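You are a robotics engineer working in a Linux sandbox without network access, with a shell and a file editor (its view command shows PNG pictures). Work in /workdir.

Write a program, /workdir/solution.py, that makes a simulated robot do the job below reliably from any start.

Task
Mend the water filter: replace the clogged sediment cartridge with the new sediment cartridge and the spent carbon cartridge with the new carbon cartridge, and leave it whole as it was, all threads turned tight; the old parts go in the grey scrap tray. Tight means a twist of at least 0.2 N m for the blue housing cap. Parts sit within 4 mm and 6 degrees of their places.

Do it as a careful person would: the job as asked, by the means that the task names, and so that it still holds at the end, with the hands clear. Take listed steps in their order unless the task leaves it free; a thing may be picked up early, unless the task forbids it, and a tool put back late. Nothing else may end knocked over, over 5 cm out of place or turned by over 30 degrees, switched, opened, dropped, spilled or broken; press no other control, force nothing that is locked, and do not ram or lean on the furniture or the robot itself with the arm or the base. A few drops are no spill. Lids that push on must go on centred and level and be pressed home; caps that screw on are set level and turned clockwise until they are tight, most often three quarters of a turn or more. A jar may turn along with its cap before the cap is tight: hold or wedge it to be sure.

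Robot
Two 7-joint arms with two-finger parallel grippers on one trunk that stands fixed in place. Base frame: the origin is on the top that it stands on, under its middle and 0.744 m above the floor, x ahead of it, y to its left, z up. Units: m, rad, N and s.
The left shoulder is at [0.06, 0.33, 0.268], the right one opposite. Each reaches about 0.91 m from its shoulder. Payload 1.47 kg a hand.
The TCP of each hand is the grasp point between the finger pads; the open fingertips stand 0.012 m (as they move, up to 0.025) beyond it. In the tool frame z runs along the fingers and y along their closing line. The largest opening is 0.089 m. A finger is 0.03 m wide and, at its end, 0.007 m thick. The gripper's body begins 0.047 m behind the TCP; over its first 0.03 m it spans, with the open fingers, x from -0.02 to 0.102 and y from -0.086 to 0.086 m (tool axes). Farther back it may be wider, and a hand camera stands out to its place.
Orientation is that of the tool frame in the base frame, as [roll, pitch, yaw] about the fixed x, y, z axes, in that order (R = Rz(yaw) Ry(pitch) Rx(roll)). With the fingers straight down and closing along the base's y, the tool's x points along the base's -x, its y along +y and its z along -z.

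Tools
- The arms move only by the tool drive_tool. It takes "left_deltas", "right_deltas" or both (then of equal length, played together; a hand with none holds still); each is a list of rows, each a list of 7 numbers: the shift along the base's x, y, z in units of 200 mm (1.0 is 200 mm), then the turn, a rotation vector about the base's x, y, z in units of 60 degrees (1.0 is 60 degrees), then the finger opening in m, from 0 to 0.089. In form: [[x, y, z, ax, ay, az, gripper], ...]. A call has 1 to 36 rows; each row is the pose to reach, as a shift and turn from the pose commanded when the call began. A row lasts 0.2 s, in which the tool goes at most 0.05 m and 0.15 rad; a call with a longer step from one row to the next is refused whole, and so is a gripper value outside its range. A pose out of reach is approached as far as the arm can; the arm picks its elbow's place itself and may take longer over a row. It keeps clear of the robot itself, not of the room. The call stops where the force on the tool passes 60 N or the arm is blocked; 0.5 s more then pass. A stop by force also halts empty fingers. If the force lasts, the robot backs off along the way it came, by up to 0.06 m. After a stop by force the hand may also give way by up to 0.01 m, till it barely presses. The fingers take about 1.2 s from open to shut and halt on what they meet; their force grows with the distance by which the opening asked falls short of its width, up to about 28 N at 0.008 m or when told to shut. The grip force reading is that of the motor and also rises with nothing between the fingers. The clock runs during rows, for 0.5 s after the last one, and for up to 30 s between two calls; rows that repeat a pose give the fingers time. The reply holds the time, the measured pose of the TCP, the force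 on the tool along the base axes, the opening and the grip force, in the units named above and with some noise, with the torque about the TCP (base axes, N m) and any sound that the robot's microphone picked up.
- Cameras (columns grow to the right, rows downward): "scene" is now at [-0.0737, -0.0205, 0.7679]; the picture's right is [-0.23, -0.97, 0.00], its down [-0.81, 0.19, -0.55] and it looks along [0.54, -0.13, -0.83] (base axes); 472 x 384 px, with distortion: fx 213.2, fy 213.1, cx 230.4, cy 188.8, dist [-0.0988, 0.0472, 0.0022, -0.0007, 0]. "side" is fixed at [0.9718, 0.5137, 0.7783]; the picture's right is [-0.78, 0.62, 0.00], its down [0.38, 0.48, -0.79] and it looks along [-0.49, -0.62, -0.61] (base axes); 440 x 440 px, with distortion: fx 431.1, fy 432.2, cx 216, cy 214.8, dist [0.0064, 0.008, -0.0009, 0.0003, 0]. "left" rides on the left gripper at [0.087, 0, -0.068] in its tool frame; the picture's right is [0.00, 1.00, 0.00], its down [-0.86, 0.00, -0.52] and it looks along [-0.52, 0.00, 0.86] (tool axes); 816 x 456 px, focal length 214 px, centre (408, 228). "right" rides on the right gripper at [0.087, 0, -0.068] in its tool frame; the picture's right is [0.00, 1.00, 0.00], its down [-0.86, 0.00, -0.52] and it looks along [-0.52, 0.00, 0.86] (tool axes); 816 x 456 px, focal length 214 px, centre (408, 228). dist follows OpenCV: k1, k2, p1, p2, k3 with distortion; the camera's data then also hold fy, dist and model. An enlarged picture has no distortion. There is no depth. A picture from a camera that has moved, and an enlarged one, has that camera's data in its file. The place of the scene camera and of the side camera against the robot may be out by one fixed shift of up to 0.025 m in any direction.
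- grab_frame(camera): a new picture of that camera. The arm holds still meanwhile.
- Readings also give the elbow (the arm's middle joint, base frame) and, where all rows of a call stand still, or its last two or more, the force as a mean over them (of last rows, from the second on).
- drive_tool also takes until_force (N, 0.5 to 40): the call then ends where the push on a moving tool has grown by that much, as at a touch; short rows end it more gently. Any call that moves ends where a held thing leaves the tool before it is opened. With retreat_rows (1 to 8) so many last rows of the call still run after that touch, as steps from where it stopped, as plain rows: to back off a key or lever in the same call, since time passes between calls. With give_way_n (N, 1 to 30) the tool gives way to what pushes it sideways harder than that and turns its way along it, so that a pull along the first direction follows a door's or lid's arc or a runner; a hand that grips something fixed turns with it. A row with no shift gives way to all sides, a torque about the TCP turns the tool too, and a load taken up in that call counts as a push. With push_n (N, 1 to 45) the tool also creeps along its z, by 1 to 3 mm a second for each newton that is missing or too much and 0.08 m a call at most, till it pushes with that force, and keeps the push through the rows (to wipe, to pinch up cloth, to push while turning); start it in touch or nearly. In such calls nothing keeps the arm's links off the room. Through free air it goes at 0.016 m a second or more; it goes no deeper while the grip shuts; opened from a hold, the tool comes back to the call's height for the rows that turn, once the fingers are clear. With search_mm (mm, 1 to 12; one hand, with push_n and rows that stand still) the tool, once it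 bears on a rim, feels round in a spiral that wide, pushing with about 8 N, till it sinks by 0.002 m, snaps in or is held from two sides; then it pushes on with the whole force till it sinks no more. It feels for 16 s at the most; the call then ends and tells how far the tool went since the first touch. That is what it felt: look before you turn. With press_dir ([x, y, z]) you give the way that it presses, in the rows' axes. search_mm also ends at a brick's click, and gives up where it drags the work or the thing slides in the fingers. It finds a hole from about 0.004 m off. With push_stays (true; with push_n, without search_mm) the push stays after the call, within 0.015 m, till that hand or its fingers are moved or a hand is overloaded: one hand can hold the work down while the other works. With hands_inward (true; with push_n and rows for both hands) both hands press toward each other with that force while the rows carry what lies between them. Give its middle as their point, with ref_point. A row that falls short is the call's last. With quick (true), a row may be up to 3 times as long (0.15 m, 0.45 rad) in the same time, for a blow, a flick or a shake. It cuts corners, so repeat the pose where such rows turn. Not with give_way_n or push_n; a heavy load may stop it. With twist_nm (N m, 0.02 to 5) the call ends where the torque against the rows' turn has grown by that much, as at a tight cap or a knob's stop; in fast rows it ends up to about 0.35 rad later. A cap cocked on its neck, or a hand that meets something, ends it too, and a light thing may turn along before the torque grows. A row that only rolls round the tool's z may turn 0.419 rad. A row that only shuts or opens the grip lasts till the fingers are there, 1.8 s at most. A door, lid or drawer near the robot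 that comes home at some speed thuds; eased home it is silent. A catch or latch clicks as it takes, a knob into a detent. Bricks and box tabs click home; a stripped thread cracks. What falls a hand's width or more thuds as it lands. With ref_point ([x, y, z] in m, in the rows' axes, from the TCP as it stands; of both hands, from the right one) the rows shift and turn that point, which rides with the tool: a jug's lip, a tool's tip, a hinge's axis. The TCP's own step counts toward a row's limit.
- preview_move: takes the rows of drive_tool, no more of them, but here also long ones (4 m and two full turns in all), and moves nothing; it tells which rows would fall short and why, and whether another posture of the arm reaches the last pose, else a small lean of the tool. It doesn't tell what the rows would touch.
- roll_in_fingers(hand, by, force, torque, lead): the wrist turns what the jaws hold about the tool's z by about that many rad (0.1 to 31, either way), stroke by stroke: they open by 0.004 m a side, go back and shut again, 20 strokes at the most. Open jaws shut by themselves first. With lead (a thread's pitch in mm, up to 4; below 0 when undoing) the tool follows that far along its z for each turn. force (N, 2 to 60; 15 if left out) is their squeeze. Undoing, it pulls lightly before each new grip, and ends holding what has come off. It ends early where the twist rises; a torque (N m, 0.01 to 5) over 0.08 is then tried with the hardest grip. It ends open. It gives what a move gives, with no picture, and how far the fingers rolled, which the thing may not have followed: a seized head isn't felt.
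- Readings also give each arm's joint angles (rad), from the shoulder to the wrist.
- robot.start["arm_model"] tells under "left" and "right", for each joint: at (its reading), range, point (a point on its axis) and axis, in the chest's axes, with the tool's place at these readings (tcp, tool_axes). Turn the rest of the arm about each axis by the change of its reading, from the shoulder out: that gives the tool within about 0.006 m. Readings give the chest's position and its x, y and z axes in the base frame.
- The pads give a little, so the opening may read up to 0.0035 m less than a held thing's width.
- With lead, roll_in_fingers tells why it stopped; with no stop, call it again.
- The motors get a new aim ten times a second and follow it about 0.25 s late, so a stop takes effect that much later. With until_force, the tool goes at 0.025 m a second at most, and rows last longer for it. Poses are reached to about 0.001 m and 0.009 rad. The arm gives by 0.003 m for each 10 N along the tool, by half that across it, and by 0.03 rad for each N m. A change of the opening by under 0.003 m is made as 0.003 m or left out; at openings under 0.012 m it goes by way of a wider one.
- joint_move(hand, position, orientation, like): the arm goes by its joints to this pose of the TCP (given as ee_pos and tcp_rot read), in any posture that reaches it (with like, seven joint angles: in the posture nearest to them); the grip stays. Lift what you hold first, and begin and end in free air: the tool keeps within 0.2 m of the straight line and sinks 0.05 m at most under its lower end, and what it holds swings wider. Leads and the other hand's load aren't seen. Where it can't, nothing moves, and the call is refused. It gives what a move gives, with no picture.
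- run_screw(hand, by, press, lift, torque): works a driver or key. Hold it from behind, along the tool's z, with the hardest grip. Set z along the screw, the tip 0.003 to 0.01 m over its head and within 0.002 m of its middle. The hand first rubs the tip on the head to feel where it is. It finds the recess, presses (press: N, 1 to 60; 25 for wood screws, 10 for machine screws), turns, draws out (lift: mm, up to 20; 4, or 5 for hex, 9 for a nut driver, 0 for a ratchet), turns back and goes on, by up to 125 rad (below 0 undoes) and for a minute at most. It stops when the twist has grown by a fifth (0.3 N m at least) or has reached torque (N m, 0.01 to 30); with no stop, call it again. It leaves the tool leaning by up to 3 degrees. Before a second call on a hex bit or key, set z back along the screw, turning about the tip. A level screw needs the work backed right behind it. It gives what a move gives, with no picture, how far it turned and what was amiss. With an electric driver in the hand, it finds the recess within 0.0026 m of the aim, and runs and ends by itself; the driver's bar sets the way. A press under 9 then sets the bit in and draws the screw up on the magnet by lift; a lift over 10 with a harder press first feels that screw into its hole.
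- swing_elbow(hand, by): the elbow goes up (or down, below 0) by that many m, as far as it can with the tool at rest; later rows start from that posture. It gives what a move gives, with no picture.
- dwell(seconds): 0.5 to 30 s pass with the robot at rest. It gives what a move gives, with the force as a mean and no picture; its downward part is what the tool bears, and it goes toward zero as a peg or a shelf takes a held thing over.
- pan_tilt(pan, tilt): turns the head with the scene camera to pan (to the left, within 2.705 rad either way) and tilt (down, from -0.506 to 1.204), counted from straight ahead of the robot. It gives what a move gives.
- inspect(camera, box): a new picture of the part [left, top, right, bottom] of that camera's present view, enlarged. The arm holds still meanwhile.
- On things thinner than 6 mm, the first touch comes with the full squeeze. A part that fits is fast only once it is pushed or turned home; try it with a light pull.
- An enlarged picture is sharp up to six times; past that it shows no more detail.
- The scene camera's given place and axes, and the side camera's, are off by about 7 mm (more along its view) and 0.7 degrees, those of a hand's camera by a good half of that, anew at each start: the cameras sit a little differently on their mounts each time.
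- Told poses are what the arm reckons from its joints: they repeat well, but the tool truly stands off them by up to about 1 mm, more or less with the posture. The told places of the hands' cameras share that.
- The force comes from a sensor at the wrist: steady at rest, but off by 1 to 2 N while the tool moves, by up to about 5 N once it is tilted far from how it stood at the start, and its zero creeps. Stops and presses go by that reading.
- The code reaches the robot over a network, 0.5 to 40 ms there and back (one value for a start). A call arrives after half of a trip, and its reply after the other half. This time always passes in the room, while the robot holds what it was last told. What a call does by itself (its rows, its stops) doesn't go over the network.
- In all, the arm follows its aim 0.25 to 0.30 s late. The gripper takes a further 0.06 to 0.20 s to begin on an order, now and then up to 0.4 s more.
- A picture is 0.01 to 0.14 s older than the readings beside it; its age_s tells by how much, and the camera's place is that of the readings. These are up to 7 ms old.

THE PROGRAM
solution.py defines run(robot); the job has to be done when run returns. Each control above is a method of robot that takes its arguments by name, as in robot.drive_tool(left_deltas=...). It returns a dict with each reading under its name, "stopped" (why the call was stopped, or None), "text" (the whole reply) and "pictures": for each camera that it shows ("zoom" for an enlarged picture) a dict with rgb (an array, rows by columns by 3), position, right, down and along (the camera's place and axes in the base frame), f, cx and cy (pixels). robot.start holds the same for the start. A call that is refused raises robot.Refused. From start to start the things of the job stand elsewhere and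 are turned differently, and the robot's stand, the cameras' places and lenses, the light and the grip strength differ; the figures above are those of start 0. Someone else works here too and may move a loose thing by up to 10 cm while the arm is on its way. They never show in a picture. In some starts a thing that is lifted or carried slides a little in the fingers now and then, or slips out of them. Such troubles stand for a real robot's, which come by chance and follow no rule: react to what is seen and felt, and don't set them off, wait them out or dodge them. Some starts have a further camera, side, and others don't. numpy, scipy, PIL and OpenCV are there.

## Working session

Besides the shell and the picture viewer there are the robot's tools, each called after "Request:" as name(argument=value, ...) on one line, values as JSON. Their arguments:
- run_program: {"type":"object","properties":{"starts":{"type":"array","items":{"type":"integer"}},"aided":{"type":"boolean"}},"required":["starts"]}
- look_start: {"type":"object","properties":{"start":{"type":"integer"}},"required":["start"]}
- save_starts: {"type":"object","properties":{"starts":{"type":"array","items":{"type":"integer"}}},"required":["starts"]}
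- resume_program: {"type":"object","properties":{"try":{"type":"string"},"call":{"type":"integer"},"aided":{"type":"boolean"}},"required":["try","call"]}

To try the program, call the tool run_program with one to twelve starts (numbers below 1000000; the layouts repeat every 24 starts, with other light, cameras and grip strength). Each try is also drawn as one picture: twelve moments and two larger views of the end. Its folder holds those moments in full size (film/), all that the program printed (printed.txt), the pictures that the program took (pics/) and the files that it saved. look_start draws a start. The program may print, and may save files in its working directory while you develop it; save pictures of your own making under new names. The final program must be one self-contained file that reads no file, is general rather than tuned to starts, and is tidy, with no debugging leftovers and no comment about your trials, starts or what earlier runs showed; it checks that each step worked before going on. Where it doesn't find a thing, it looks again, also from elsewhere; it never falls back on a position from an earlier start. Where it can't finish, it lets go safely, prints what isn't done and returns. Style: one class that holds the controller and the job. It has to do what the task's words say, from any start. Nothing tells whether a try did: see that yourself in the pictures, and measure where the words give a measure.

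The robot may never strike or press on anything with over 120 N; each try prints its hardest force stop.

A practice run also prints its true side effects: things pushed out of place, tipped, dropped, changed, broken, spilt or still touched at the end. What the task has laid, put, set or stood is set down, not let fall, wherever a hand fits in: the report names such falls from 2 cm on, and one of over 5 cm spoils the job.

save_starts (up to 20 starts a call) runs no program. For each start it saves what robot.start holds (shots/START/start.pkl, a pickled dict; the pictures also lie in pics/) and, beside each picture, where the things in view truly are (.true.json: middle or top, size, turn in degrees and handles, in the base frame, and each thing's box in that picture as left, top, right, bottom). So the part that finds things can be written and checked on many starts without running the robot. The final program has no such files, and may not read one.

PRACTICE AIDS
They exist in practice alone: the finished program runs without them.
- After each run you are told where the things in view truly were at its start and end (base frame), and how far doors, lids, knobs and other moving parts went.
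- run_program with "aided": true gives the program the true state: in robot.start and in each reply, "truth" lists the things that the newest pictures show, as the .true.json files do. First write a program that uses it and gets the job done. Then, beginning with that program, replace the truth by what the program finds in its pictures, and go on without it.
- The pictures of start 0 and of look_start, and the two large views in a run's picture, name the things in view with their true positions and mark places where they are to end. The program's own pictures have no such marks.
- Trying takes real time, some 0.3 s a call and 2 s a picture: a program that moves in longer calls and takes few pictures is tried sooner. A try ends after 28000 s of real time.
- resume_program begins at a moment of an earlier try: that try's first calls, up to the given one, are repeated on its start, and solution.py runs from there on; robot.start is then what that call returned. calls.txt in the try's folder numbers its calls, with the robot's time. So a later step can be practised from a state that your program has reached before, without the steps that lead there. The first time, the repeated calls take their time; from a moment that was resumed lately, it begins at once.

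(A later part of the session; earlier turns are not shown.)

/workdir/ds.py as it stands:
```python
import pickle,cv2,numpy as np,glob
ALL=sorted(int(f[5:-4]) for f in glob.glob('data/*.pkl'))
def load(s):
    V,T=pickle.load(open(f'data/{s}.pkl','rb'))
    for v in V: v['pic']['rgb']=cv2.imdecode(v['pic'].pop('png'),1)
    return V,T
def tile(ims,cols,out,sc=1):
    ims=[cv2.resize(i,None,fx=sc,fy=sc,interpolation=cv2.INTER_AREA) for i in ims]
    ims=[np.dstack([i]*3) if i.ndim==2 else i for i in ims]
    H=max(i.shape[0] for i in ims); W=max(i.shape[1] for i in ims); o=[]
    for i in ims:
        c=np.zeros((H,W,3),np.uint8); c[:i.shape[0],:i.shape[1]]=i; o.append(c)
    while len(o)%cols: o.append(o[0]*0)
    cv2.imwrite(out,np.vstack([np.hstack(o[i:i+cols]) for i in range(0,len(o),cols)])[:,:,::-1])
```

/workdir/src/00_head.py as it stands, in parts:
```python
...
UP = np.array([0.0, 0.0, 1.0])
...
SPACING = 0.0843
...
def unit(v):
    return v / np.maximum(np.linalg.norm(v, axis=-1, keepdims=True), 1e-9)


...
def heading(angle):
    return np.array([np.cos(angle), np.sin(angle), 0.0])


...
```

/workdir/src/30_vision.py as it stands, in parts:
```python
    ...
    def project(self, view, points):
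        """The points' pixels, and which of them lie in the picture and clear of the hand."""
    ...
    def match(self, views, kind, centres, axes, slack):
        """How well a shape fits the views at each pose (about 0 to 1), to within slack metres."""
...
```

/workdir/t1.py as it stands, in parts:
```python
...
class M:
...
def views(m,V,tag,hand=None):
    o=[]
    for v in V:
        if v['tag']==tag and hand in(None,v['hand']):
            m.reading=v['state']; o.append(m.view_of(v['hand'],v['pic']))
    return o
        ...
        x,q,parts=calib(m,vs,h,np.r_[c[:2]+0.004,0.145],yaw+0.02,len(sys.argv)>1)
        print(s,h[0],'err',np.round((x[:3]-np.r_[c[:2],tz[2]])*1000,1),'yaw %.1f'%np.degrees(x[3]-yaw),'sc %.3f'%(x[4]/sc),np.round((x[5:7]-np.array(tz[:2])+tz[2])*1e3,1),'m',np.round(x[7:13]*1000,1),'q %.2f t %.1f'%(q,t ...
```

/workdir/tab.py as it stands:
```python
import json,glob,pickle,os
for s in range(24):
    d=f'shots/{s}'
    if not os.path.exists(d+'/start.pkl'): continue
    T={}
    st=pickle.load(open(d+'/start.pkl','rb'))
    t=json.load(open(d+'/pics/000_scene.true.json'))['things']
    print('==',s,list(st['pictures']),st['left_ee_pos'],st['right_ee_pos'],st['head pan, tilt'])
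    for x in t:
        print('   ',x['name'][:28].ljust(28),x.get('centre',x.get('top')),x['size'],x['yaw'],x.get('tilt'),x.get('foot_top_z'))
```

View /workdir/start0/pics/000_side.png

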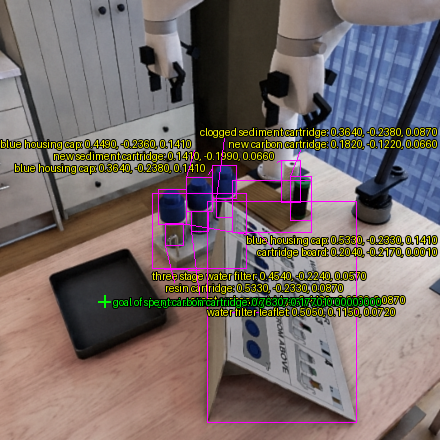

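```bash
cd /workdir && python3 tab.py | cut -c1-220 | head -60; cat exp3.py | head -70; python3 - <<'E'
from ds import *
V,T=load(1)
tile([v['pic']['rgb'] for v in V if v['tag']=='survey'],2,'v/s1.png',0.9)
print(T)
E
```

```text
== 0 ['scene', 'right', 'left', 'side'] [0.392, -0.005, 0.3884] [0.4112, -0.4189, 0.3414] [-0.234, 0.988]
    three stage water filter     [0.454, -0.224, 0.057] [0.271, 0.115, 0.122] 2.0 0 [-0.004, 0.118]
    new sediment cartridge       [0.141, -0.199, 0.066] [0.044, 0.044, 0.12] 45.0 0 [0.006, 0.126]
    new carbon cartridge         [0.182, -0.122, 0.066] [0.044, 0.044, 0.12] 56.0 0 [0.006, 0.126]
    resin cartridge              [0.533, -0.233, 0.087] [0.044, 0.044, 0.12] 2.0 0 [0.027, 0.147]
    blue housing cap             [0.364, -0.238, 0.141] [0.065, 0.065, 0.068] 2.0 0 [0.107, 0.175]
    blue housing cap             [0.449, -0.236, 0.141] [0.065, 0.065, 0.068] 2.0 0 [0.107, 0.175]
    blue housing cap             [0.533, -0.233, 0.141] [0.065, 0.065, 0.068] 2.0 0 [0.107, 0.175]
    clogged sediment cartridge   [0.364, -0.238, 0.087] [0.044, 0.044, 0.12] 2.0 0 [0.027, 0.147]
    spent carbon cartridge       [0.449, -0.236, 0.087] [0.044, 0.044, 0.12] 2.0 0 [0.027, 0.147]
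    filter scrap                 [0.763, -0.177, 0.0] [0.196, 0.243] -9.0 None None
    water filter leaflet         [0.505, 0.115, 0.072] [0.42, 0.193, 0.265] 51.0 99 [-0.043, 0.187]
    cartridge board              [0.204, -0.217, 0.001] [0.13, 0.224, 0.01] 1.0 0 [-0.004, 0.006]
== 1 ['scene', 'right', 'left', 'side'] [0.3675, 0.135, 0.3639] [0.3668, -0.1376, 0.4146] [-0.031, 0.871]
    three stage water filter     [0.557, 0.001, 0.057] [0.298, 0.127, 0.134] 104.0 0 [-0.01, 0.124]
    new sediment cartridge       [0.454, -0.44, 0.014] [0.049, 0.049, 0.132] -7.0 90 [-0.015, 0.043]
    new carbon cartridge         [0.564, -0.341, 0.067] [0.049, 0.049, 0.132] 157.0 0 [0.001, 0.133]
    resin cartridge              [0.548, 0.088, 0.09] [0.049, 0.049, 0.132] 104.0 0 [0.024, 0.156]
    blue housing cap             [0.593, -0.092, 0.151] [0.072, 0.072, 0.075] -123.0 0 [0.113, 0.188]
    blue housing cap             [0.57, -0.002, 0.152] [0.072, 0.072, 0.075] -19.0 0 [0.114, 0.189]
    blue housing cap             [0.548, 0.088, 0.149] [0.072, 0.072, 0.075] 104.0 0 [0.112, 0.186]
    clogged sediment cartridge   [0.593, -0.092, 0.09] [0.049, 0.049, 0.132] 104.0 0 [0.024, 0.156]
    spent carbon cartridge       [0.57, -0.002, 0.09] [0.049, 0.049, 0.132] 104.0 0 [0.024, 0.156]
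    filter scrap                 [0.535, 0.349, -0.006] [0.2, 0.257] 67.0 None None
    water filter leaflet         [0.182, 0.001, 0.123] [0.42, 0.193, 0.265] 90.0 0 [-0.01, 0.256]
== 2 ['scene', 'right', 'left', 'side'] [0.3483, 0.1791, 0.3867] [0.4612, -0.22, 0.3156] [-0.035, 0.859]
    three stage water filter     [0.616, 0.029, 0.057] [0.277, 0.118, 0.125] 85.0 0 [-0.005, 0.12]
    new sediment cartridge       [0.591, -0.412, 0.017] [0.045, 0.045, 0.123] 1.0 90 [-0.014, 0.048]
    new carbon cartridge         [0.592, -0.155, 0.034] [0.045, 0.045, 0.123] 173.0 72 [-0.015, 0.083]
    resin cartridge              [0.634, 0.108, 0.088] [0.045, 0.045, 0.123] 85.0 0 [0.026, 0.149]
    blue housing cap             [0.62, -0.065, 0.143] [0.067, 0.067, 0.07] 85.0 0 [0.108, 0.178]
    blue housing cap             [0.627, 0.022, 0.144] [0.067, 0.067, 0.07] 166.0 0 [0.109, 0.179]
    blue housing cap             [0.634, 0.108, 0.143] [0.067, 0.067, 0.07] 85.0 0 [0.108, 0.178]
    clogged sediment cartridge   [0.62, -0.065, 0.088] [0.045, 0.045, 0.123] 85.0 0 [0.026, 0.149]
    spent carbon cartridge       [0.627, 0.022, 0.088] [0.045, 0.045, 0.123] 85.0 0 [0.026, 0.149]
    filter scrap                 [0.545, 0.332, -0.001] [0.197, 0.257] 104.0 None None
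    cartridge board              [0.581, -0.278, 0.0] [0.132, 0.224, 0.01] 93.0 0 [-0.005, 0.005]
    water filter leaflet         [0.181, 0.042, 0.128] [0.42, 0.193, 0.265] 87.0 0 [-0.005, 0.26]
== 3 ['scene', 'right', 'left', 'side'] [0.3679, 0.1335, 0.419] [0.316, -0.6383, 0.3651] [-0.04, 0.878]
    three stage water filter     [0.584, -0.052, 0.061] [0.292, 0.124, 0.131] 80.0 0 [-0.005, 0.127]
    new sediment cartridge       [0.575, -0.228, 0.063] [0.048, 0.048, 0.129] 85.0 21 [-0.006, 0.133]
    new carbon cartridge         [0.645, -0.399, 0.07] [0.048, 0.048, 0.129] 145.0 0 [0.005, 0.135]
    resin cartridge              [0.611, 0.03, 0.093] [0.048, 0.048, 0.129] 80.0 0 [0.028, 0.158]
    blue housing cap             [0.579, -0.15, 0.151] [0.07, 0.07, 0.073] 80.0 0 [0.114, 0.188]
    blue housing cap             [0.595, -0.06, 0.153] [0.07, 0.07, 0.073] -85.0 0 [0.116, 0.19]
    blue housing cap             [0.611, 0.03, 0.151] [0.07, 0.07, 0.073] 80.0 0 [0.114, 0.188]
    clogged sediment cartridge   [0.579, -0.15, 0.093] [0.048, 0.048, 0.129] 80.0 0 [0.028, 0.158]
    spent carbon cartridge       [0.595, -0.06, 0.093] [0.048, 0.048, 0.129] 80.0 0 [0.028, 0.158]
    filter scrap                 [0.508, 0.239, -0.001] [0.186, 0.259] 100.0 None None
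    water filter leaflet         [0.195, -0.023, 0.128] [0.42, 0.193, 0.265] 88.0 0 [-0.005, 0.261]
== 4 ['scene', 'right', 'left', 'side'] [0.3645, 0.1436, 0.3592] [0.3644, -0.1442, 0.4049] [0.04, 0.848]
    three stage water filter     [0.612, -0.023, 0.064] [0.296, 0.126, 0.133] 86.0 0 [-0.003, 0.13]
    new sediment cartridge       [0.599, -0.385, 0.072] [0.048, 0.048, 0.131] 118.0 0 [0.007, 0.138]
    new carbon cartridge         [0.683, -0.351, 0.072] [0.048, 0.048, 0.131] 171.0 0 [0.007, 0.138]
    resin cartridge              [0.631, 0.062, 0.096] [0.048, 0.048, 0.131] 86.0 0 [0.031, 0.162]
    blue housing cap             [0.617, -0.122, 0.157] [0.071, 0.071, 0.074] -118.0 0 [0.12, 0.194]
    blue housing cap             [0.624, -0.03, 0.157] [0.071, 0.071, 0.074] -113.0 0 [0.12, 0.194]
    blue housing cap             [0.631, 0.062, 0.155] [0.071, 0.071, 0.074] 86.0 0 [0.118, 0.192]
    clogged sediment cartridge   [0.617, -0.122, 0.096] [0.048, 0.048, 0.131] 86.0 0 [0.031, 0.162]
    spent carbon cartridge       [0.624, -0.03, 0.096] [0.048, 0.048, 0.131] 86.0 0 [0.031, 0.162]
def run(robot):
    t0=time.time()
    b=B(robot); H='right'
    caps=sorted(b.things('cap'),key=lambda c:c['centre'][1])
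    c=caps[0]['centre']; top=caps[0]['foot_top_z'][1]
    b.move(H,[c[0],c[1],0.26],DOWN,g=0.06); b.brief()
    print(b.allow(H), b.last['right_joint angles'])
    b.spin(H,-(3.0-b.last['right_joint angles'][6])); b.brief(); print(b.allow(H), b.last['right_joint angles'])
    b.move(H,[c[0],c[1],top+0.008],v=0.02); b.brief()
    b.shift(H,[0,0,0],g=0,hold=2); b.brief()
    def st():
        b.brief(); x=b.things('cap')[0]; print('      ',x['centre'],x['yaw'],x['tilt'],b.things('three')[0]['centre'],b.things('three')[0]['yaw'])
    for i in range(6):
        b.spin(H,0.04,hold=2); st()
    for k in range(2):
        for i in range(7):
            b.spin(H,0.8,dz=0.8*0.004/6.283,hold=2,step=0.14); st()
        b.shift(H,[0,0,0.003],hold=2,until_force=5); st()
        if b.last['stopped'] is None and b.last['right_ft_force'][2]>-3: break
        b.shift(H,[0,0,0],g=0.06); b.spin(H,-(3.0-b.last['right_joint angles'][6])); b.shift(H,[0,0,0],g=0,hold=2); st()
    print('wall',time.time()-t0)
    b.shift(H,[0,0,0.06],hold=2,until_force=5); st()
    robot.grab_frame(camera='right')
    robot.inspect(camera='side',box=[130,140,290,300])
    b.move(H,[0.42,-0.15,0.26]); b.move(H,[0.42,-0.15,0.09]); b.shift(H,[0,0,-0.03],until_force=3); st()
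    b.shift(H,[0,0,0],g=0.06); b.shift(H,[0,0,0.2]); st()
    k=b.things('clogged')[0]
    b.move(H,[c[0],c[1],0.24],Rz(np.radians(72-180))@DOWN,g=0.07); b.brief()
    robot.inspect(camera='right',box=[308,120,508,270])
    robot.inspect(camera='side',box=[130,180,230,280])
    b.move(H,[c[0],c[1],k['foot_top_z'][1]-0.002],v=0.02); b.brief()
    b.shift(H,[0,0,0],g=0,hold=2); b.brief()
    for i in range(8):
        b.shift(H,[0,0,0.002],hold=2); b.brief(names=['clogged','three'])
    b.shift(H,[0,0,0.1],hold=2,until_force=10); b.brief(names=['clogged','three'])
    robot.grab_frame(camera='right')
    b.move(H,[0.42,-0.28,0.27]); b.move(H,[0.42,-0.28,0.14]); b.shift(H,[0,0,-0.04],until_force=3); b.brief(names=['clogged'])
    b.shift(H,[0,0,0],g=0.07); b.shift(H,[0,0,0.15]); b.brief(names=['clogged'])
    b.move(H,[c[0],c[1],0.24],Rz(np.radians(72-180))@DOWN,g=0.07); b.brief()
    robot.inspect(camera='right',box=[308,120,508,270])
    p,R=b.pose(H); b.move(H,np.array([c[0],c[1],0.24])-R[:,0]*0.087)
    robot.inspect(camera='right',box=[338,40,478,160])
    robot.inspect(camera='side',box=[130,180,230,280])
    c=caps[1]['centre']
    b.move(H,[c[0],c[1],0.24],g=0.06)
    b.move(H,[c[0],c[1],top+0.008],v=0.02); b.brief()
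    b.shift(H,[0,0,0],g=0,hold=2); b.brief()
    for i in range(8):
        b.spin(H,-0.04,hold=2); b.brief(names=['three','cap'])
    for i in range(6):
        b.shift(H,[0,0,0.002],hold=2); b.brief(names=['three'])
    print('wall',time.time()-t0)
{'three stage water filter': {'name': 'three stage water filter', 'centre': [0.557, 0.001, 0.057], 'size': [0.298, 0.127, 0.134], 'yaw': 104.0, 'tilt': 0, 'foot_top_z': [-0.01, 0.124]}, 'new sediment cartridge': {'name': 'new sediment cartridge', 'centre': [0.454, -0.44, 0.014], 'size': [0.049, 0.049, 0.132], 'yaw': -7.0, 'tilt': 90, 'foot_top_z': [-0.015, 0.043]}, 'new carbon cartridge': {'name': 'new carbon cartridge', 'centre': [0.564, -0.341, 0.067], 'size': [0.049, 0.049, 0.132], 'yaw': 157.0, 'tilt': 0, 'foot_top_z': [0.001, 0.133]}, 'resin cartridge': {'name': 'resin cartridge', 'centre': [0.548, 0.088, 0.09], 'size': [0.049, 0.049, 0.132], 'yaw': 104.0, 'tilt': 0, 'foot_top_z': [0.024, 0.156]}, 'clogged sediment cartridge': {'name': 'clogged sediment cartridge', 'centre': [0.593, -0.092, 0.09], 'size': [0.049, 0.049, 0.132], 'yaw': 104.0, 'tilt': 0, 'foot_top_z': [0.024, 0.156]}, 'spent carbon cartridge': {'name': 'spent carbon cartridge', 'centre': [0.57, -0.002, 0.09], 'size': [0.049, 0.049, 0.132], 'yaw': 104.0, 'tilt': 0, 'foot_top_z': [0.024, 0.156]}, 'filter scrap': {'name': 'filter scrap', 'top': [0.535, 0.349, -0.006], 'size': [0.2, 0.257], 'yaw': 67.0}, 'water filter leaflet': {'name': 'water filter leaflet', 'centre': [0.182, 0.001, 0.123], 'size': [0.42, 0.193, 0.265], 'yaw': 90.0, 'tilt': 0, 'foot_top_z': [-0.01, 0.256]}, 'grey scrap tray': {'name': 'grey scrap tray', 'centre': [0.535, 0.349, 0.008], 'size': [0.207, 0.263, 0.035], 'yaw': 67.0, 'tilt': 0, 'foot_top_z': [-0.01, 0.025]}, 'cartridge board': {'name':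 'cartridge board', 'centre': [0.506, -0.286, -0.004], 'size': [0.138, 0.214, 0.011], 'yaw': 83.0, 'tilt': 0, 'foot_top_z': [-0.01, 0.001]}}Traceback (most recent call last):
  File "/workdir/tab.py", line 10, in <module>
    print('   ',x['name'][:28].ljust(28),x.get('centre',x.get('top')),x['size'],x['yaw'],x.get('tilt'),x.get('foot_top_z'))
    ~~~~~^^^^^^^^^^^^^^^^^^^^^^^^^^^^^^^^^^^^^^^^^^^^^^^^^^^^^^^^^^^^^^^^^^^^^^^^^^^^^^^^^^^^^^^^^^^^^^^^^^^^^^^^^^^^^^^^^^
BrokenPipeError: [Errno 32] Broken pipe
```

View /workdir/v/s1.png

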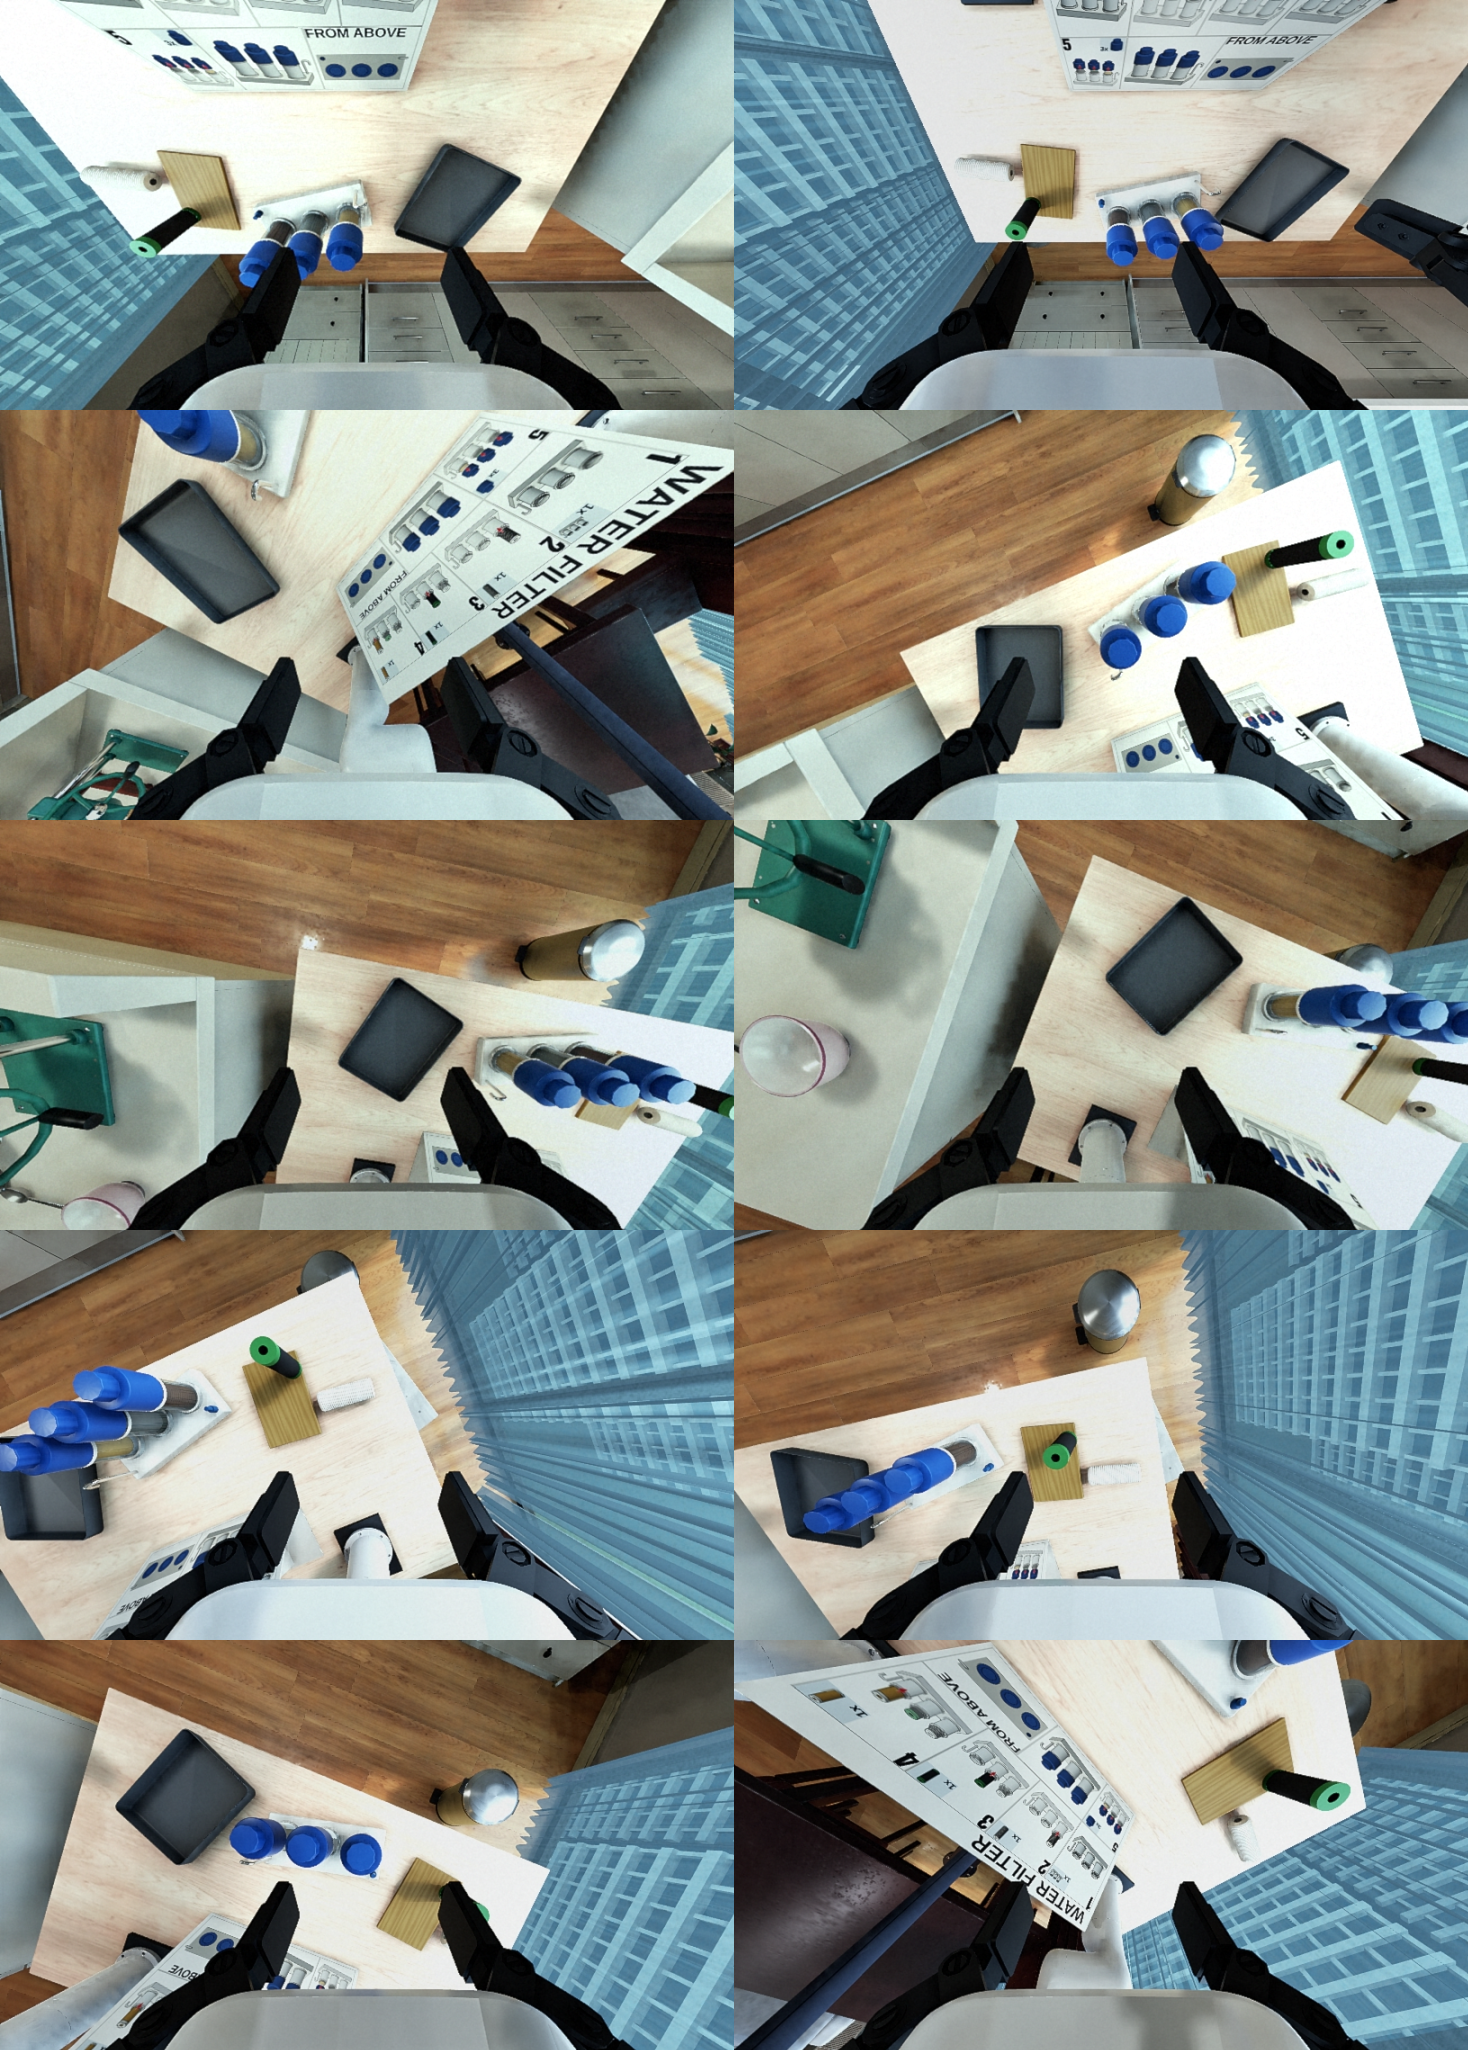

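```bash
cd /workdir && cat > t2.py <<'E'
from t1 import *
def grid(step,lo=(0.0,-0.62),hi=(0.95,0.62)):
    return np.stack(np.meshgrid(np.arange(lo[0],hi[0],step),np.arange(lo[1],hi[1],step),indexing='ij'),-1).reshape(-1,2)
def find_filter(m,vs):
    step=0.008
    xs=np.arange(0.1,0.95,step); ys=np.arange(-0.6,0.6,step)
    g=np.stack(np.meshgrid(xs,ys,indexing='ij'),-1)
    c=np.c_[g.reshape(-1,2),np.full(g.size//2,0.145)]
    sc=m.match(vs,'cap',c,np.tile(UP,(len(c),1)),0.012).reshape(g.shape[:2]).astype(np.float32)
    best=(0,)
    for yaw in np.arange(0,np.pi,0.05):
        d=heading(yaw)[:2]*SPACING*m.scale/step
        a,b=(cv2.warpAffine(sc,np.float32([[1,0,k*d[1]],[0,1,k*d[0]]]),sc.shape[::-1]) for k in(-1,1))
        t=np.minimum(np.minimum(a,b),sc)+a+b+sc; i=np.argmax(t)
        if t.flat[i]>best[0]: best=(t.flat[i],c[i],yaw)
    return best,sc
if __name__=='__main__':
  ims=[]
  for s in ALL:
    V,T=load(s); m=M(); t=time.time(); vs=views(m,V,'survey'); t1=time.time()
    b,sc=find_filter(m,vs)
    print(s,'%.2f'%(b[0]/4),np.round((b[1][:2]-T['spent carbon cartridge']['centre'][:2])*1000),round(np.degrees(b[2])-T['three stage water filter']['yaw']),'%.1f %.1f'%(t1-t,time.time()-t1))
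    ims.append(np.clip(sc[::-1,::-1]*500,0,255).astype(np.uint8))
  tile(ims,4,'v/a.png',2)
E
python3 t2.py
```

```text
0 0.24 [-5.  4.] -2 0.4 1.1
1 0.37 [-6.  2.] 2 0.4 1.1
2 0.39 [1. 2.] 1 0.3 1.1
3 0.45 [-7. -4.] 0 0.3 1.1
7 0.28 [-6.  0.] 0 0.3 1.1
10 0.35 [  2. -14.] 0 0.3 1.1
11 0.40 [-1.  4.] -2 0.3 1.1
12 0.24 [ 6. -8.] -3 0.3 1.1
14 0.24 [-1. -2.] 6 0.3 1.0
19 0.36 [1. 4.] -1 0.3 1.0
23 0.37 [-2. -3.] 180 0.3 1.1
63 0.38 [-4. -1.] 0 0.3 1.1
```

View /workdir/v/a.png

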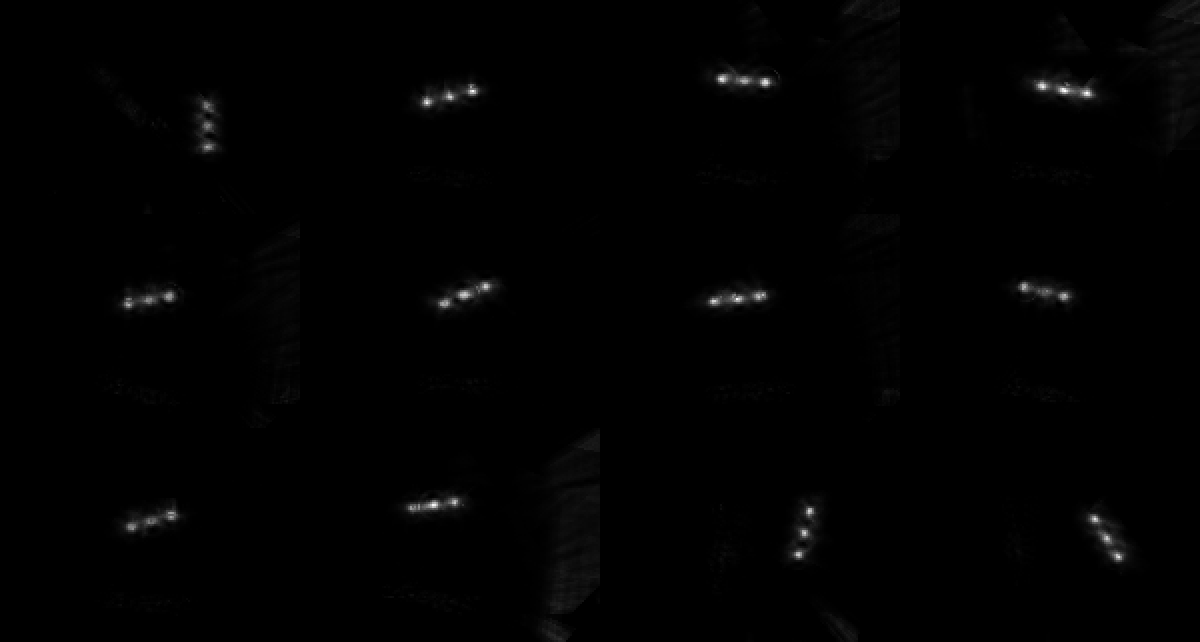

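```bash
cd /workdir && cat > t3.py <<'E'
from t2 import *
def calib2(m,vs,c0,yaw,spans):
    def model(x):
        m.scale=float(x[4]); m.mount={'left':x[7:13],'right':x[13:19]}
        return [('cap',x[:3]+heading(x[3])*(i-1)*SPACING*x[4]+UP*dz,UP) for i,dz in enumerate((x[5],x[6],0))]
    g=np.r_[c0,yaw,m.scale,0,0,np.zeros(12)]; sg=np.r_[.02,.02,.01,.1,.05,.003,.003,([.004]*3+[.008]*3)*2]
    x,q=m.fit(vs,model,g,sg,spans); return x,q,model(x)
def rep(s,T,V,x,q,t):
    cs=[np.array(T[k]['centre']) for k in('clogged sediment cartridge','spent carbon cartridge','resin cartridge')]
    c=np.mean(cs,0); d=cs[2]-cs[0]; yaw=np.arctan2(d[1],d[0]); sc=T['three stage water filter']['size'][0]/0.271
    tz=[t['centre'][2] for t in V[0]['truth'] if 'cap' in t['name']]
    print(s,'err',np.round((x[:3]-np.r_[c[:2],tz[2]])*1000,1),'yaw %.1f'%np.degrees(x[3]-yaw),'sc %.3f'%(x[4]/sc),np.round((x[5:7]-np.array(tz[:2])+tz[2])*1e3,1),'m',np.round(x[7:]*1000).astype(int),'q %.2f t %.1f'%(q,time.time()-t))
if __name__=='__main__':
  np.set_printoptions(linewidth=200)
  C={}
  for s in ALL:
    V,T=load(s); m=M(); vs=views(m,V,'survey')
    b,sc=find_filter(m,vs); t=time.time()
    yaw=b[2]
    if np.cos(yaw-np.radians(T['three stage water filter']['yaw']))<0: yaw-=np.pi
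    x,q,_=calib2(m,vs,b[1],yaw,[.016,.012,.008,.004]); rep(s,T,V,x,q,t); t=time.time()
    x,q,_=calib2(m,vs+views(m,V,'caps'),x[:3],x[3],[.01,.006,.003,.002]); rep(s,T,V,x,q,t)
    C[s]=x
  pickle.dump(C,open('data/cal.pk','wb'))
E
python3 t3.py
```

```text
0 err [ 0.1 -0.2 -0.4] yaw -0.1 sc 1.005 [ 0.3 -0. ] m [  1   1  -8  -6   0   2   0   4  -1  -4   9 -11] q 0.84 t 4.2
0 err [ 0.1  0.1 -0.5] yaw -0.1 sc 1.006 [ 0.3 -0. ] m [  0  -1  -7  -8   2   1   0   5  -1  -2   8 -11] q 0.81 t 9.2
1 err [-0.4 -0.1 -0.3] yaw -0.1 sc 1.002 [-0.7 -1.1] m [ 4  0 -5  0  6  3  2  0 -7  1  7  2] q 0.82 t 3.8
1 err [-0.3 -0.  -0.2] yaw -0.1 sc 1.002 [-0.7 -0.5] m [ 5 -1 -4 -1  5  3  3  0 -7  1  6  2] q 0.79 t 6.7
2 err [-0.3 -0.7  1.9] yaw 0.1 sc 1.002 [ 0.5 -0.6] m [-5 -2  1 -2  0  2 -4  0  2  4 -2  6] q 0.72 t 3.3
2 err [ 0.1 -0.3  0.6] yaw 0.1 sc 1.002 [ 0.1 -0.4] m [-5 -1  2  0  0  2 -4  0  4  4 -4  6] q 0.76 t 7.6
3 err [0.5 0.1 0.1] yaw 0.2 sc 1.002 [-0.2 -1.6] m [ 1 -1  1  4  5 -2  2  2  1  4 -7  8] q 0.70 t 3.7
3 err [0.3 0.6 0.9] yaw 0.3 sc 1.002 [-0.4 -1.6] m [ 2 -1  2  4  1 -2  3  1  0  3 -8  7] q 0.68 t 9.6
7 err [ 1.3 -0.7  1.8] yaw 0.1 sc 1.002 [-0.3 -0.1] m [ 2 -1 -3 -1 -2  2  2  4  0 -4 -1  1] q 0.77 t 2.4
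7 err [ 0.5 -0.4  1.2] yaw -0.0 sc 1.001 [0.2 0.1] m [ 1 -2 -2 -3 -1  2  0  3  0 -4  4  1] q 0.78 t 5.2
10 err [-0.4 -0.4  1.1] yaw -0.1 sc 1.005 [-1.1 -0.6] m [-5 -2  2  4 -3  2 -3 -2 -6 -6  3  6] q 0.82 t 3.3
10 err [-0.3 -0.   1.1] yaw -0.1 sc 1.004 [-1.2 -0.7] m [-4 -2  2  4 -7  2 -1 -2 -5 -5 -2  6] q 0.80 t 5.1
11 err [-0.   0.1  2.7] yaw 0.4 sc 1.001 [-0.7 -0.1] m [ 1  2 -6 -1  2 -8  1  4  0  1  0 -1] q 0.77 t 3.6
11 err [0.6 0.2 0.1] yaw 0.3 sc 1.000 [0.4 0.1] m [ 1  2 -4 -1  0 -8  1  2  3  0 -4 -2] q 0.76 t 11.4
12 err [0.5 0.  0.4] yaw -0.2 sc 1.004 [-0.7 -0.5] m [ 0  0 -4 -4 -4 -3 -1  4 -5 -4 -4 -4] q 0.79 t 3.9
12 err [0.5 0.3 0.3] yaw -0.1 sc 1.006 [-0.5 -0.4] m [-1  0 -4 -4 -3 -4 -1  3 -6 -6 -2 -5] q 0.78 t 12.0
14 err [0.8 0.2 2.3] yaw 0.2 sc 1.005 [0.4 0.2] m [ 3 -1 -6 -4  4  7  2  6 -3 -8  1 -1] q 0.77 t 3.0
14 err [0.6 0.4 0.6] yaw 0.3 sc 1.004 [0.5 0.3] m [ 4  0 -4 -2  3  8  2  5 -1 -8  1 -3] q 0.74 t 6.2
19 err [0.1 0.6 0.5] yaw 0.1 sc 1.002 [-1.5 -1. ] m [-3  1  1 -4  4 -5  2 -3 -2  1  3 -3] q 0.75 t 4.4
19 err [0.6 0.1 1.5] yaw 0.1 sc 1.001 [-1.2 -0.9] m [-1  1 -1 -5 -1 -4  4 -3 -2  2  0 -3] q 0.73 t 5.2
23 err [-0.4 -0.2  0.3] yaw 0.0 sc 1.001 [-1.3 -0. ] m [ 1 -1 -1  4  2 -7  2  1  0  4  1  0] q 0.78 t 3.6
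23 err [-0.3 -0.4 -0.6] yaw -0.0 sc 1.002 [-1.  -0.1] m [ 0 -1 -1  4  4 -7  2  2  1  4  0  0] q 0.78 t 6.8
63 err [-0.1  1.1  1.7] yaw 0.2 sc 1.002 [0.4 0.2] m [-6  1  5  1  2 -5 -5  0  2 -5  0 -5] q 0.78 t 2.7
63 err [0.1 0.8 0.6] yaw 0.3 sc 1.005 [0.1 0. ] m [-6  1  6  1  1 -5 -6  0  3 -5  2 -5] q 0.78 t 7.1
```

```bash
cd /workdir && cat > t4.py <<'E'
from t3 import *
C=pickle.load(open('data/cal.pk','rb'))
def setup(s):
    V,T=load(s); m=M(); x=C[s]; m.scale=float(x[4]); m.mount={'left':x[7:13],'right':x[13:19]}; m.table=x[2]-CAP_MIDDLE*x[4]; m.x=x
    return V,T,m
def rest(m,xy,tilt,yaw,lift):
    axes=np.stack([np.sin(tilt)*np.cos(yaw),np.sin(tilt)*np.sin(yaw),np.cos(tilt)],-1)
    z=m.table+lift+m.scale*(LENGTH/2*np.abs(np.cos(tilt))+RADIUS*np.abs(np.sin(tilt)))
    return np.c_[xy,z],axes
rng=np.random.default_rng(0)
def search(m,vs,kind,keep=12):
    g=grid(0.012,(-0.02,-0.6),(0.9,0.6))
    H=[(0,0)]+[(np.pi/2,y) for y in np.arange(0,np.pi,np.pi/10)]
    P=[rest(m,g,np.full(len(g),t),np.full(len(g),y),0.005) for t,y in H]
    c=np.concatenate([p[0] for p in P]); a=np.concatenate([p[1] for p in P])
    sc=m.match(vs,kind,c,a,0.014)
    mp=sc.reshape(len(H),-1).max(0).reshape(77,100)
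    seeds=[]
    for k in range(keep):
        i=np.argmax(sc); seeds.append(i); sc=np.where((np.linalg.norm(c-c[i],axis=1)<0.035),0,sc)
    c,a=c[seeds],a[seeds]
    N=150
    for slack,spread in[(.014,.015),(.014,.012),(.01,.008),(.01,.006),(.006,.004),(.006,.003),(.004,.002),(.004,.001)]:
        nz=rng.normal(size=(2,keep,N,3))*spread; nz[:,:,0]=0
        cc=(c[:,None]+nz[0]).reshape(-1,3); aa=unit(a[:,None]+nz[1]*17).reshape(-1,3)
        low=m.table+m.scale*(LENGTH/2*np.abs(aa[:,2])+RADIUS*np.hypot(aa[:,0],aa[:,1]))
        cc[:,2]=np.clip(cc[:,2],low-0.002,low+0.014)
        sc=m.match(vs,kind,cc,aa,slack).reshape(keep,N); i=sc.argmax(1)+np.arange(keep)*N
        c,a=cc[i],aa[i]; sc=sc.max(1)
    o=np.argsort(-sc)
    return c[o],a[o],sc[o],o,mp
if __name__=='__main__':
  np.set_printoptions(linewidth=200,suppress=True); ims=[]
  for s in ALL:
    V,T,m=setup(s); vs=views(m,V,'survey')
    for kind in list(LOOKS)[:2]:
        t=time.time(); c,a,sc,o,mp=search(m,vs,kind); e=np.linalg.norm(c-T[kind]['centre'],axis=1)
        print(s,kind[4:7],'tilt',T[kind]['tilt'],'->%.0f'%np.degrees(np.arccos(abs(a[0,2]))),np.round((c[0]-T[kind]['centre'])*1e3),' '.join('%.2f(%d,#%d)'%(u,v*1e3,w) for u,v,w in list(zip(sc,e,o))[:6]),'t%.1f'%(time.time()-t))
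        ims.append(np.clip(mp[::-1,::-1]*700,0,255).astype(np.uint8))
  tile(ims,6,'v/a.png',2)
E
python3 t4.py
```

```text
0 sed tilt 0 ->87 [195. 263. -40.] 0.47(329,#1) 0.42(328,#0) 0.36(146,#11) 0.36(288,#7) 0.35(161,#5) 0.34(294,#4) t5.7
0 car tilt 0 ->2 [-4. -2. -4.] 0.71(5,#0) 0.18(561,#1) 0.17(573,#2) 0.17(569,#9) 0.17(575,#3) 0.17(574,#7) t4.5
1 sed tilt 90 ->89 [-0. -1. -2.] 0.58(2,#1) 0.49(604,#2) 0.49(603,#0) 0.46(411,#8) 0.44(650,#5) 0.44(644,#4) t6.0
1 car tilt 0 ->1 [-0.  1.  1.] 0.69(1,#7) 0.68(2,#0) 0.11(50,#1) 0.10(740,#4) 0.10(793,#3) 0.09(654,#2) t5.7
2 sed tilt 90 ->87 [1. 0. 2.] 0.51(2,#0) 0.48(549,#11) 0.48(662,#1) 0.44(538,#7) 0.44(721,#4) 0.44(615,#2) t5.5
2 car tilt 72 ->69 [-0. -2.  2.] 0.51(3,#0) 0.12(404,#1) 0.12(409,#6) 0.12(545,#3) 0.11(454,#2) 0.11(488,#9) t5.5
3 sed tilt 21 ->87 [-318.  325.  -33.] 0.55(455,#0) 0.55(454,#3) 0.46(508,#5) 0.45(433,#11) 0.45(508,#4) 0.45(504,#1) t5.8
3 car tilt 0 ->6 [ 1.  6. -2.] 0.51(6,#0) 0.13(1039,#1) 0.10(1047,#7) 0.10(1046,#3) 0.09(587,#4) 0.09(1019,#2) t5.2
7 sed tilt 90 ->89 [ 1. -1.  1.] 0.64(2,#0) 0.57(633,#5) 0.55(642,#3) 0.46(490,#1) 0.45(655,#6) 0.43(543,#7) t6.0
7 car tilt 90 ->89 [0. 1. 1.] 0.72(1,#0) 0.14(863,#1) 0.14(874,#2) 0.13(709,#3) 0.12(837,#7) 0.12(859,#6) t5.4
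10 sed tilt 0 ->1 [-1. -1.  0.] 0.73(1,#1) 0.53(473,#4) 0.52(471,#3) 0.48(481,#0) 0.44(486,#6) 0.43(512,#2) t5.5
10 car tilt 61 ->59 [-1.  2.  2.] 0.47(3,#11) 0.47(3,#0) 0.14(587,#4) 0.14(588,#1) 0.10(889,#3) 0.10(548,#5) t5.2
11 sed tilt 0 ->1 [ 1. -1.  0.] 0.69(1,#0) 0.54(478,#3) 0.47(438,#6) 0.47(437,#1) 0.43(524,#9) 0.41(543,#5) t5.9
11 car tilt 0 ->2 [1. 1. 0.] 0.65(1,#0) 0.15(334,#4) 0.14(333,#1) 0.12(463,#10) 0.12(463,#7) 0.11(461,#3) t5.5
12 sed tilt 0 ->2 [-1. -2. -1.] 0.73(2,#0) 0.57(205,#9) 0.56(207,#1) 0.56(205,#6) 0.48(199,#7) 0.47(220,#3) t5.6
12 car tilt 90 ->89 [ 0.  1. -1.] 0.76(1,#5) 0.76(2,#0) 0.76(1,#2) 0.11(828,#1) 0.10(827,#8) 0.09(671,#4) t5.5
14 sed tilt 0 ->1 [ 2. -0. -0.] 0.71(2,#1) 0.50(559,#0) 0.48(562,#2) 0.45(449,#4) 0.44(620,#6) 0.43(573,#3) t5.8
14 car tilt 90 ->89 [ 3.  2. -0.] 0.57(3,#0) 0.13(489,#1) 0.13(491,#6) 0.13(490,#11) 0.12(539,#4) 0.11(481,#2) t5.7
19 sed tilt 90 ->89 [ 2. -1.  0.] 0.66(2,#0) 0.51(534,#5) 0.45(674,#1) 0.45(599,#3) 0.43(446,#2) 0.42(699,#10) t5.9
19 car tilt 90 ->89 [0. 5. 2.] 0.60(5,#5) 0.60(2,#0) 0.14(715,#1) 0.14(715,#10) 0.13(734,#6) 0.13(734,#2) t5.4
23 sed tilt 90 ->74 [-3.  9. 17.] 0.51(19,#0) 0.47(426,#1) 0.41(465,#2) 0.40(757,#4) 0.39(756,#8) 0.39(138,#3) t5.7
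23 car tilt 0 ->1 [0. 0. 1.] 0.72(0,#0) 0.22(41,#1) 0.12(806,#2) 0.12(588,#8) 0.11(545,#5) 0.11(583,#6) t4.7
63 sed tilt 90 ->75 [ 3. 15. 28.] 0.48(32,#2) 0.42(460,#5) 0.40(437,#1) 0.39(503,#4) 0.38(367,#0) 0.37(239,#10) t5.7
63 car tilt 0 ->1 [-1.  0. -0.] 0.67(1,#0) 0.18(319,#2) 0.17(981,#4) 0.16(37,#5) 0.14(1029,#9) 0.13(559,#10) t4.9
```

```bash
cd /workdir && cat > t5.py <<'E'
from t4 import *
import warnings; warnings.simplefilter('ignore')
def plane(z):
    g=np.stack(np.meshgrid(*[np.arange(n) for n in MAP_SHAPE],indexing='ij'),-1)*MAP_CELL+MAP_CORNER
    return np.dstack([g,np.full(MAP_SHAPE,z)]).astype(np.float32)
def ortho(m,vs,z):
    P=plane(z); o=[]
    for v in vs:
        px,seen=m.project(v,P); seen&=np.linalg.norm(P[...,:2]-v.eye[:2],axis=2)<0.65
        im=cv2.remap(v.rgb,px,None,cv2.INTER_LINEAR); im[~seen]=np.nan; o.append(im)
    return np.array(o)
def show(a): return np.nan_to_num(np.clip(a,0,255))[::-1,::-1].astype(np.uint8)
if __name__=='__main__':
  ims=[]
  for s in ALL:
    V,T,m=setup(s); vs=views(m,V,'survey'); o=ortho(m,vs,m.table)
    ims.append(show(np.nanmedian(o,0)))
  tile(ims,4,'v/a.png',1)
E
python3 t5.py
```

```text
(no output)
```

View /workdir/v/a.png

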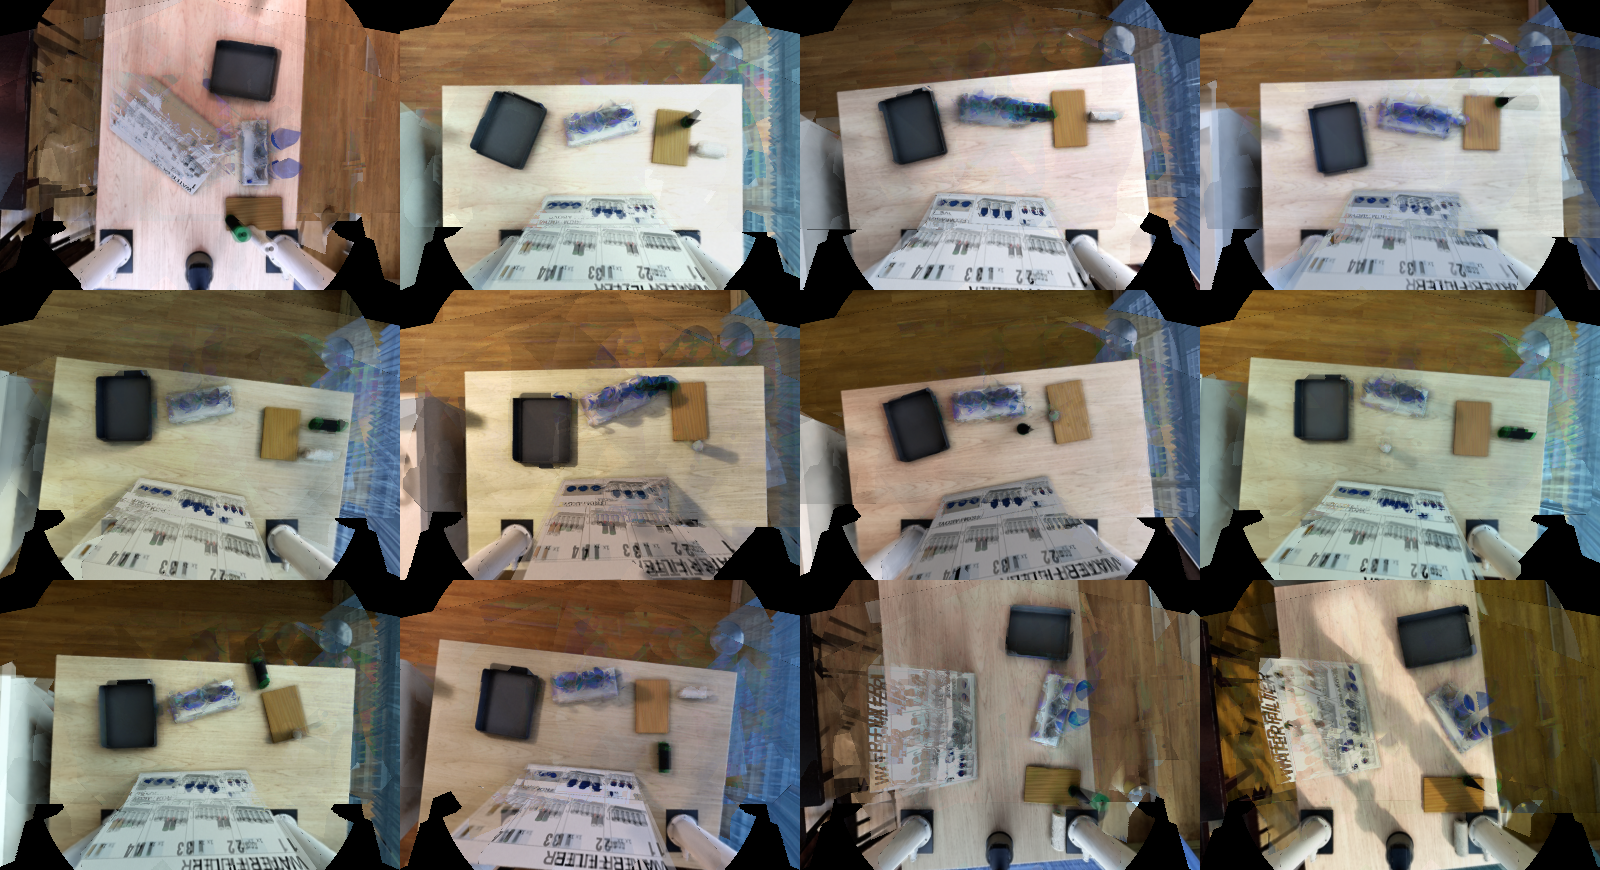

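```bash
cd /workdir && cat > t6.py <<'E'
from t5 import *
def above(m,vs,images,z):
    P=plane(z); o=[]
    for v,im in zip(vs,images):
        px,seen=m.project(v,P); seen&=np.linalg.norm(P[...,:2]-v.eye[:2],axis=2)<0.65
        im=cv2.remap(im,px,None,cv2.INTER_LINEAR); im[~seen]=np.nan; o.append(im)
    return np.nan_to_num(np.nanmedian(np.array(o),0))
def ink(v):
    g=v.rgb.mean(2); c=cv2.morphologyEx(v.rgb,cv2.MORPH_CLOSE,np.ones((7,7),np.uint8)); paper=c.mean(2)
    pale=((c.max(2)-c.min(2))<0.45*paper)&(paper>0.35*np.percentile(g,85))
    return cv2.GaussianBlur(((g<0.85*paper)&pale).astype(np.float32),(0,0),6)
if __name__=='__main__':
  ims=[];ims2=[]
  for s in ALL:
    V,T,m=setup(s); vs=views(m,V,'survey')
    k=above(m,vs,[ink(v) for v in vs],m.table)
    im=np.dstack([k*1200]*3); im[...,2]=(k>0.04)*255
    L=T['water filter leaflet']; box=cv2.boxPoints((tuple(L['centre'][:2]),tuple(L['size'][:2]),L['yaw']))
    im=np.ascontiguousarray(im); cv2.polylines(im,[((box-MAP_CORNER)/MAP_CELL)[:,::-1].astype(np.int32)],True,(255,0,0))
    ims.append(show(im))
    def eg(v):
        l=np.log(cv2.GaussianBlur(v.rgb,(0,0),1.0)+20)
        return cv2.morphologyEx(l,cv2.MORPH_GRADIENT,np.ones((5,5),np.uint8)).max(2)
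    e=above(m,vs,[eg(v) for v in vs],m.table)
    d=above(m,vs,[v.rgb.max(2)/np.percentile(v.rgb.max(2),85) for v in vs],m.table+0.033)
    ims2.append(show(np.dstack([(e>0.2)*255,d*200,(d<0.42)*255])))
  tile(ims,4,'v/a.png',.9); tile(ims2,4,'v/b.png',.9)
E
python3 t6.py
```

```text
(no output)
```

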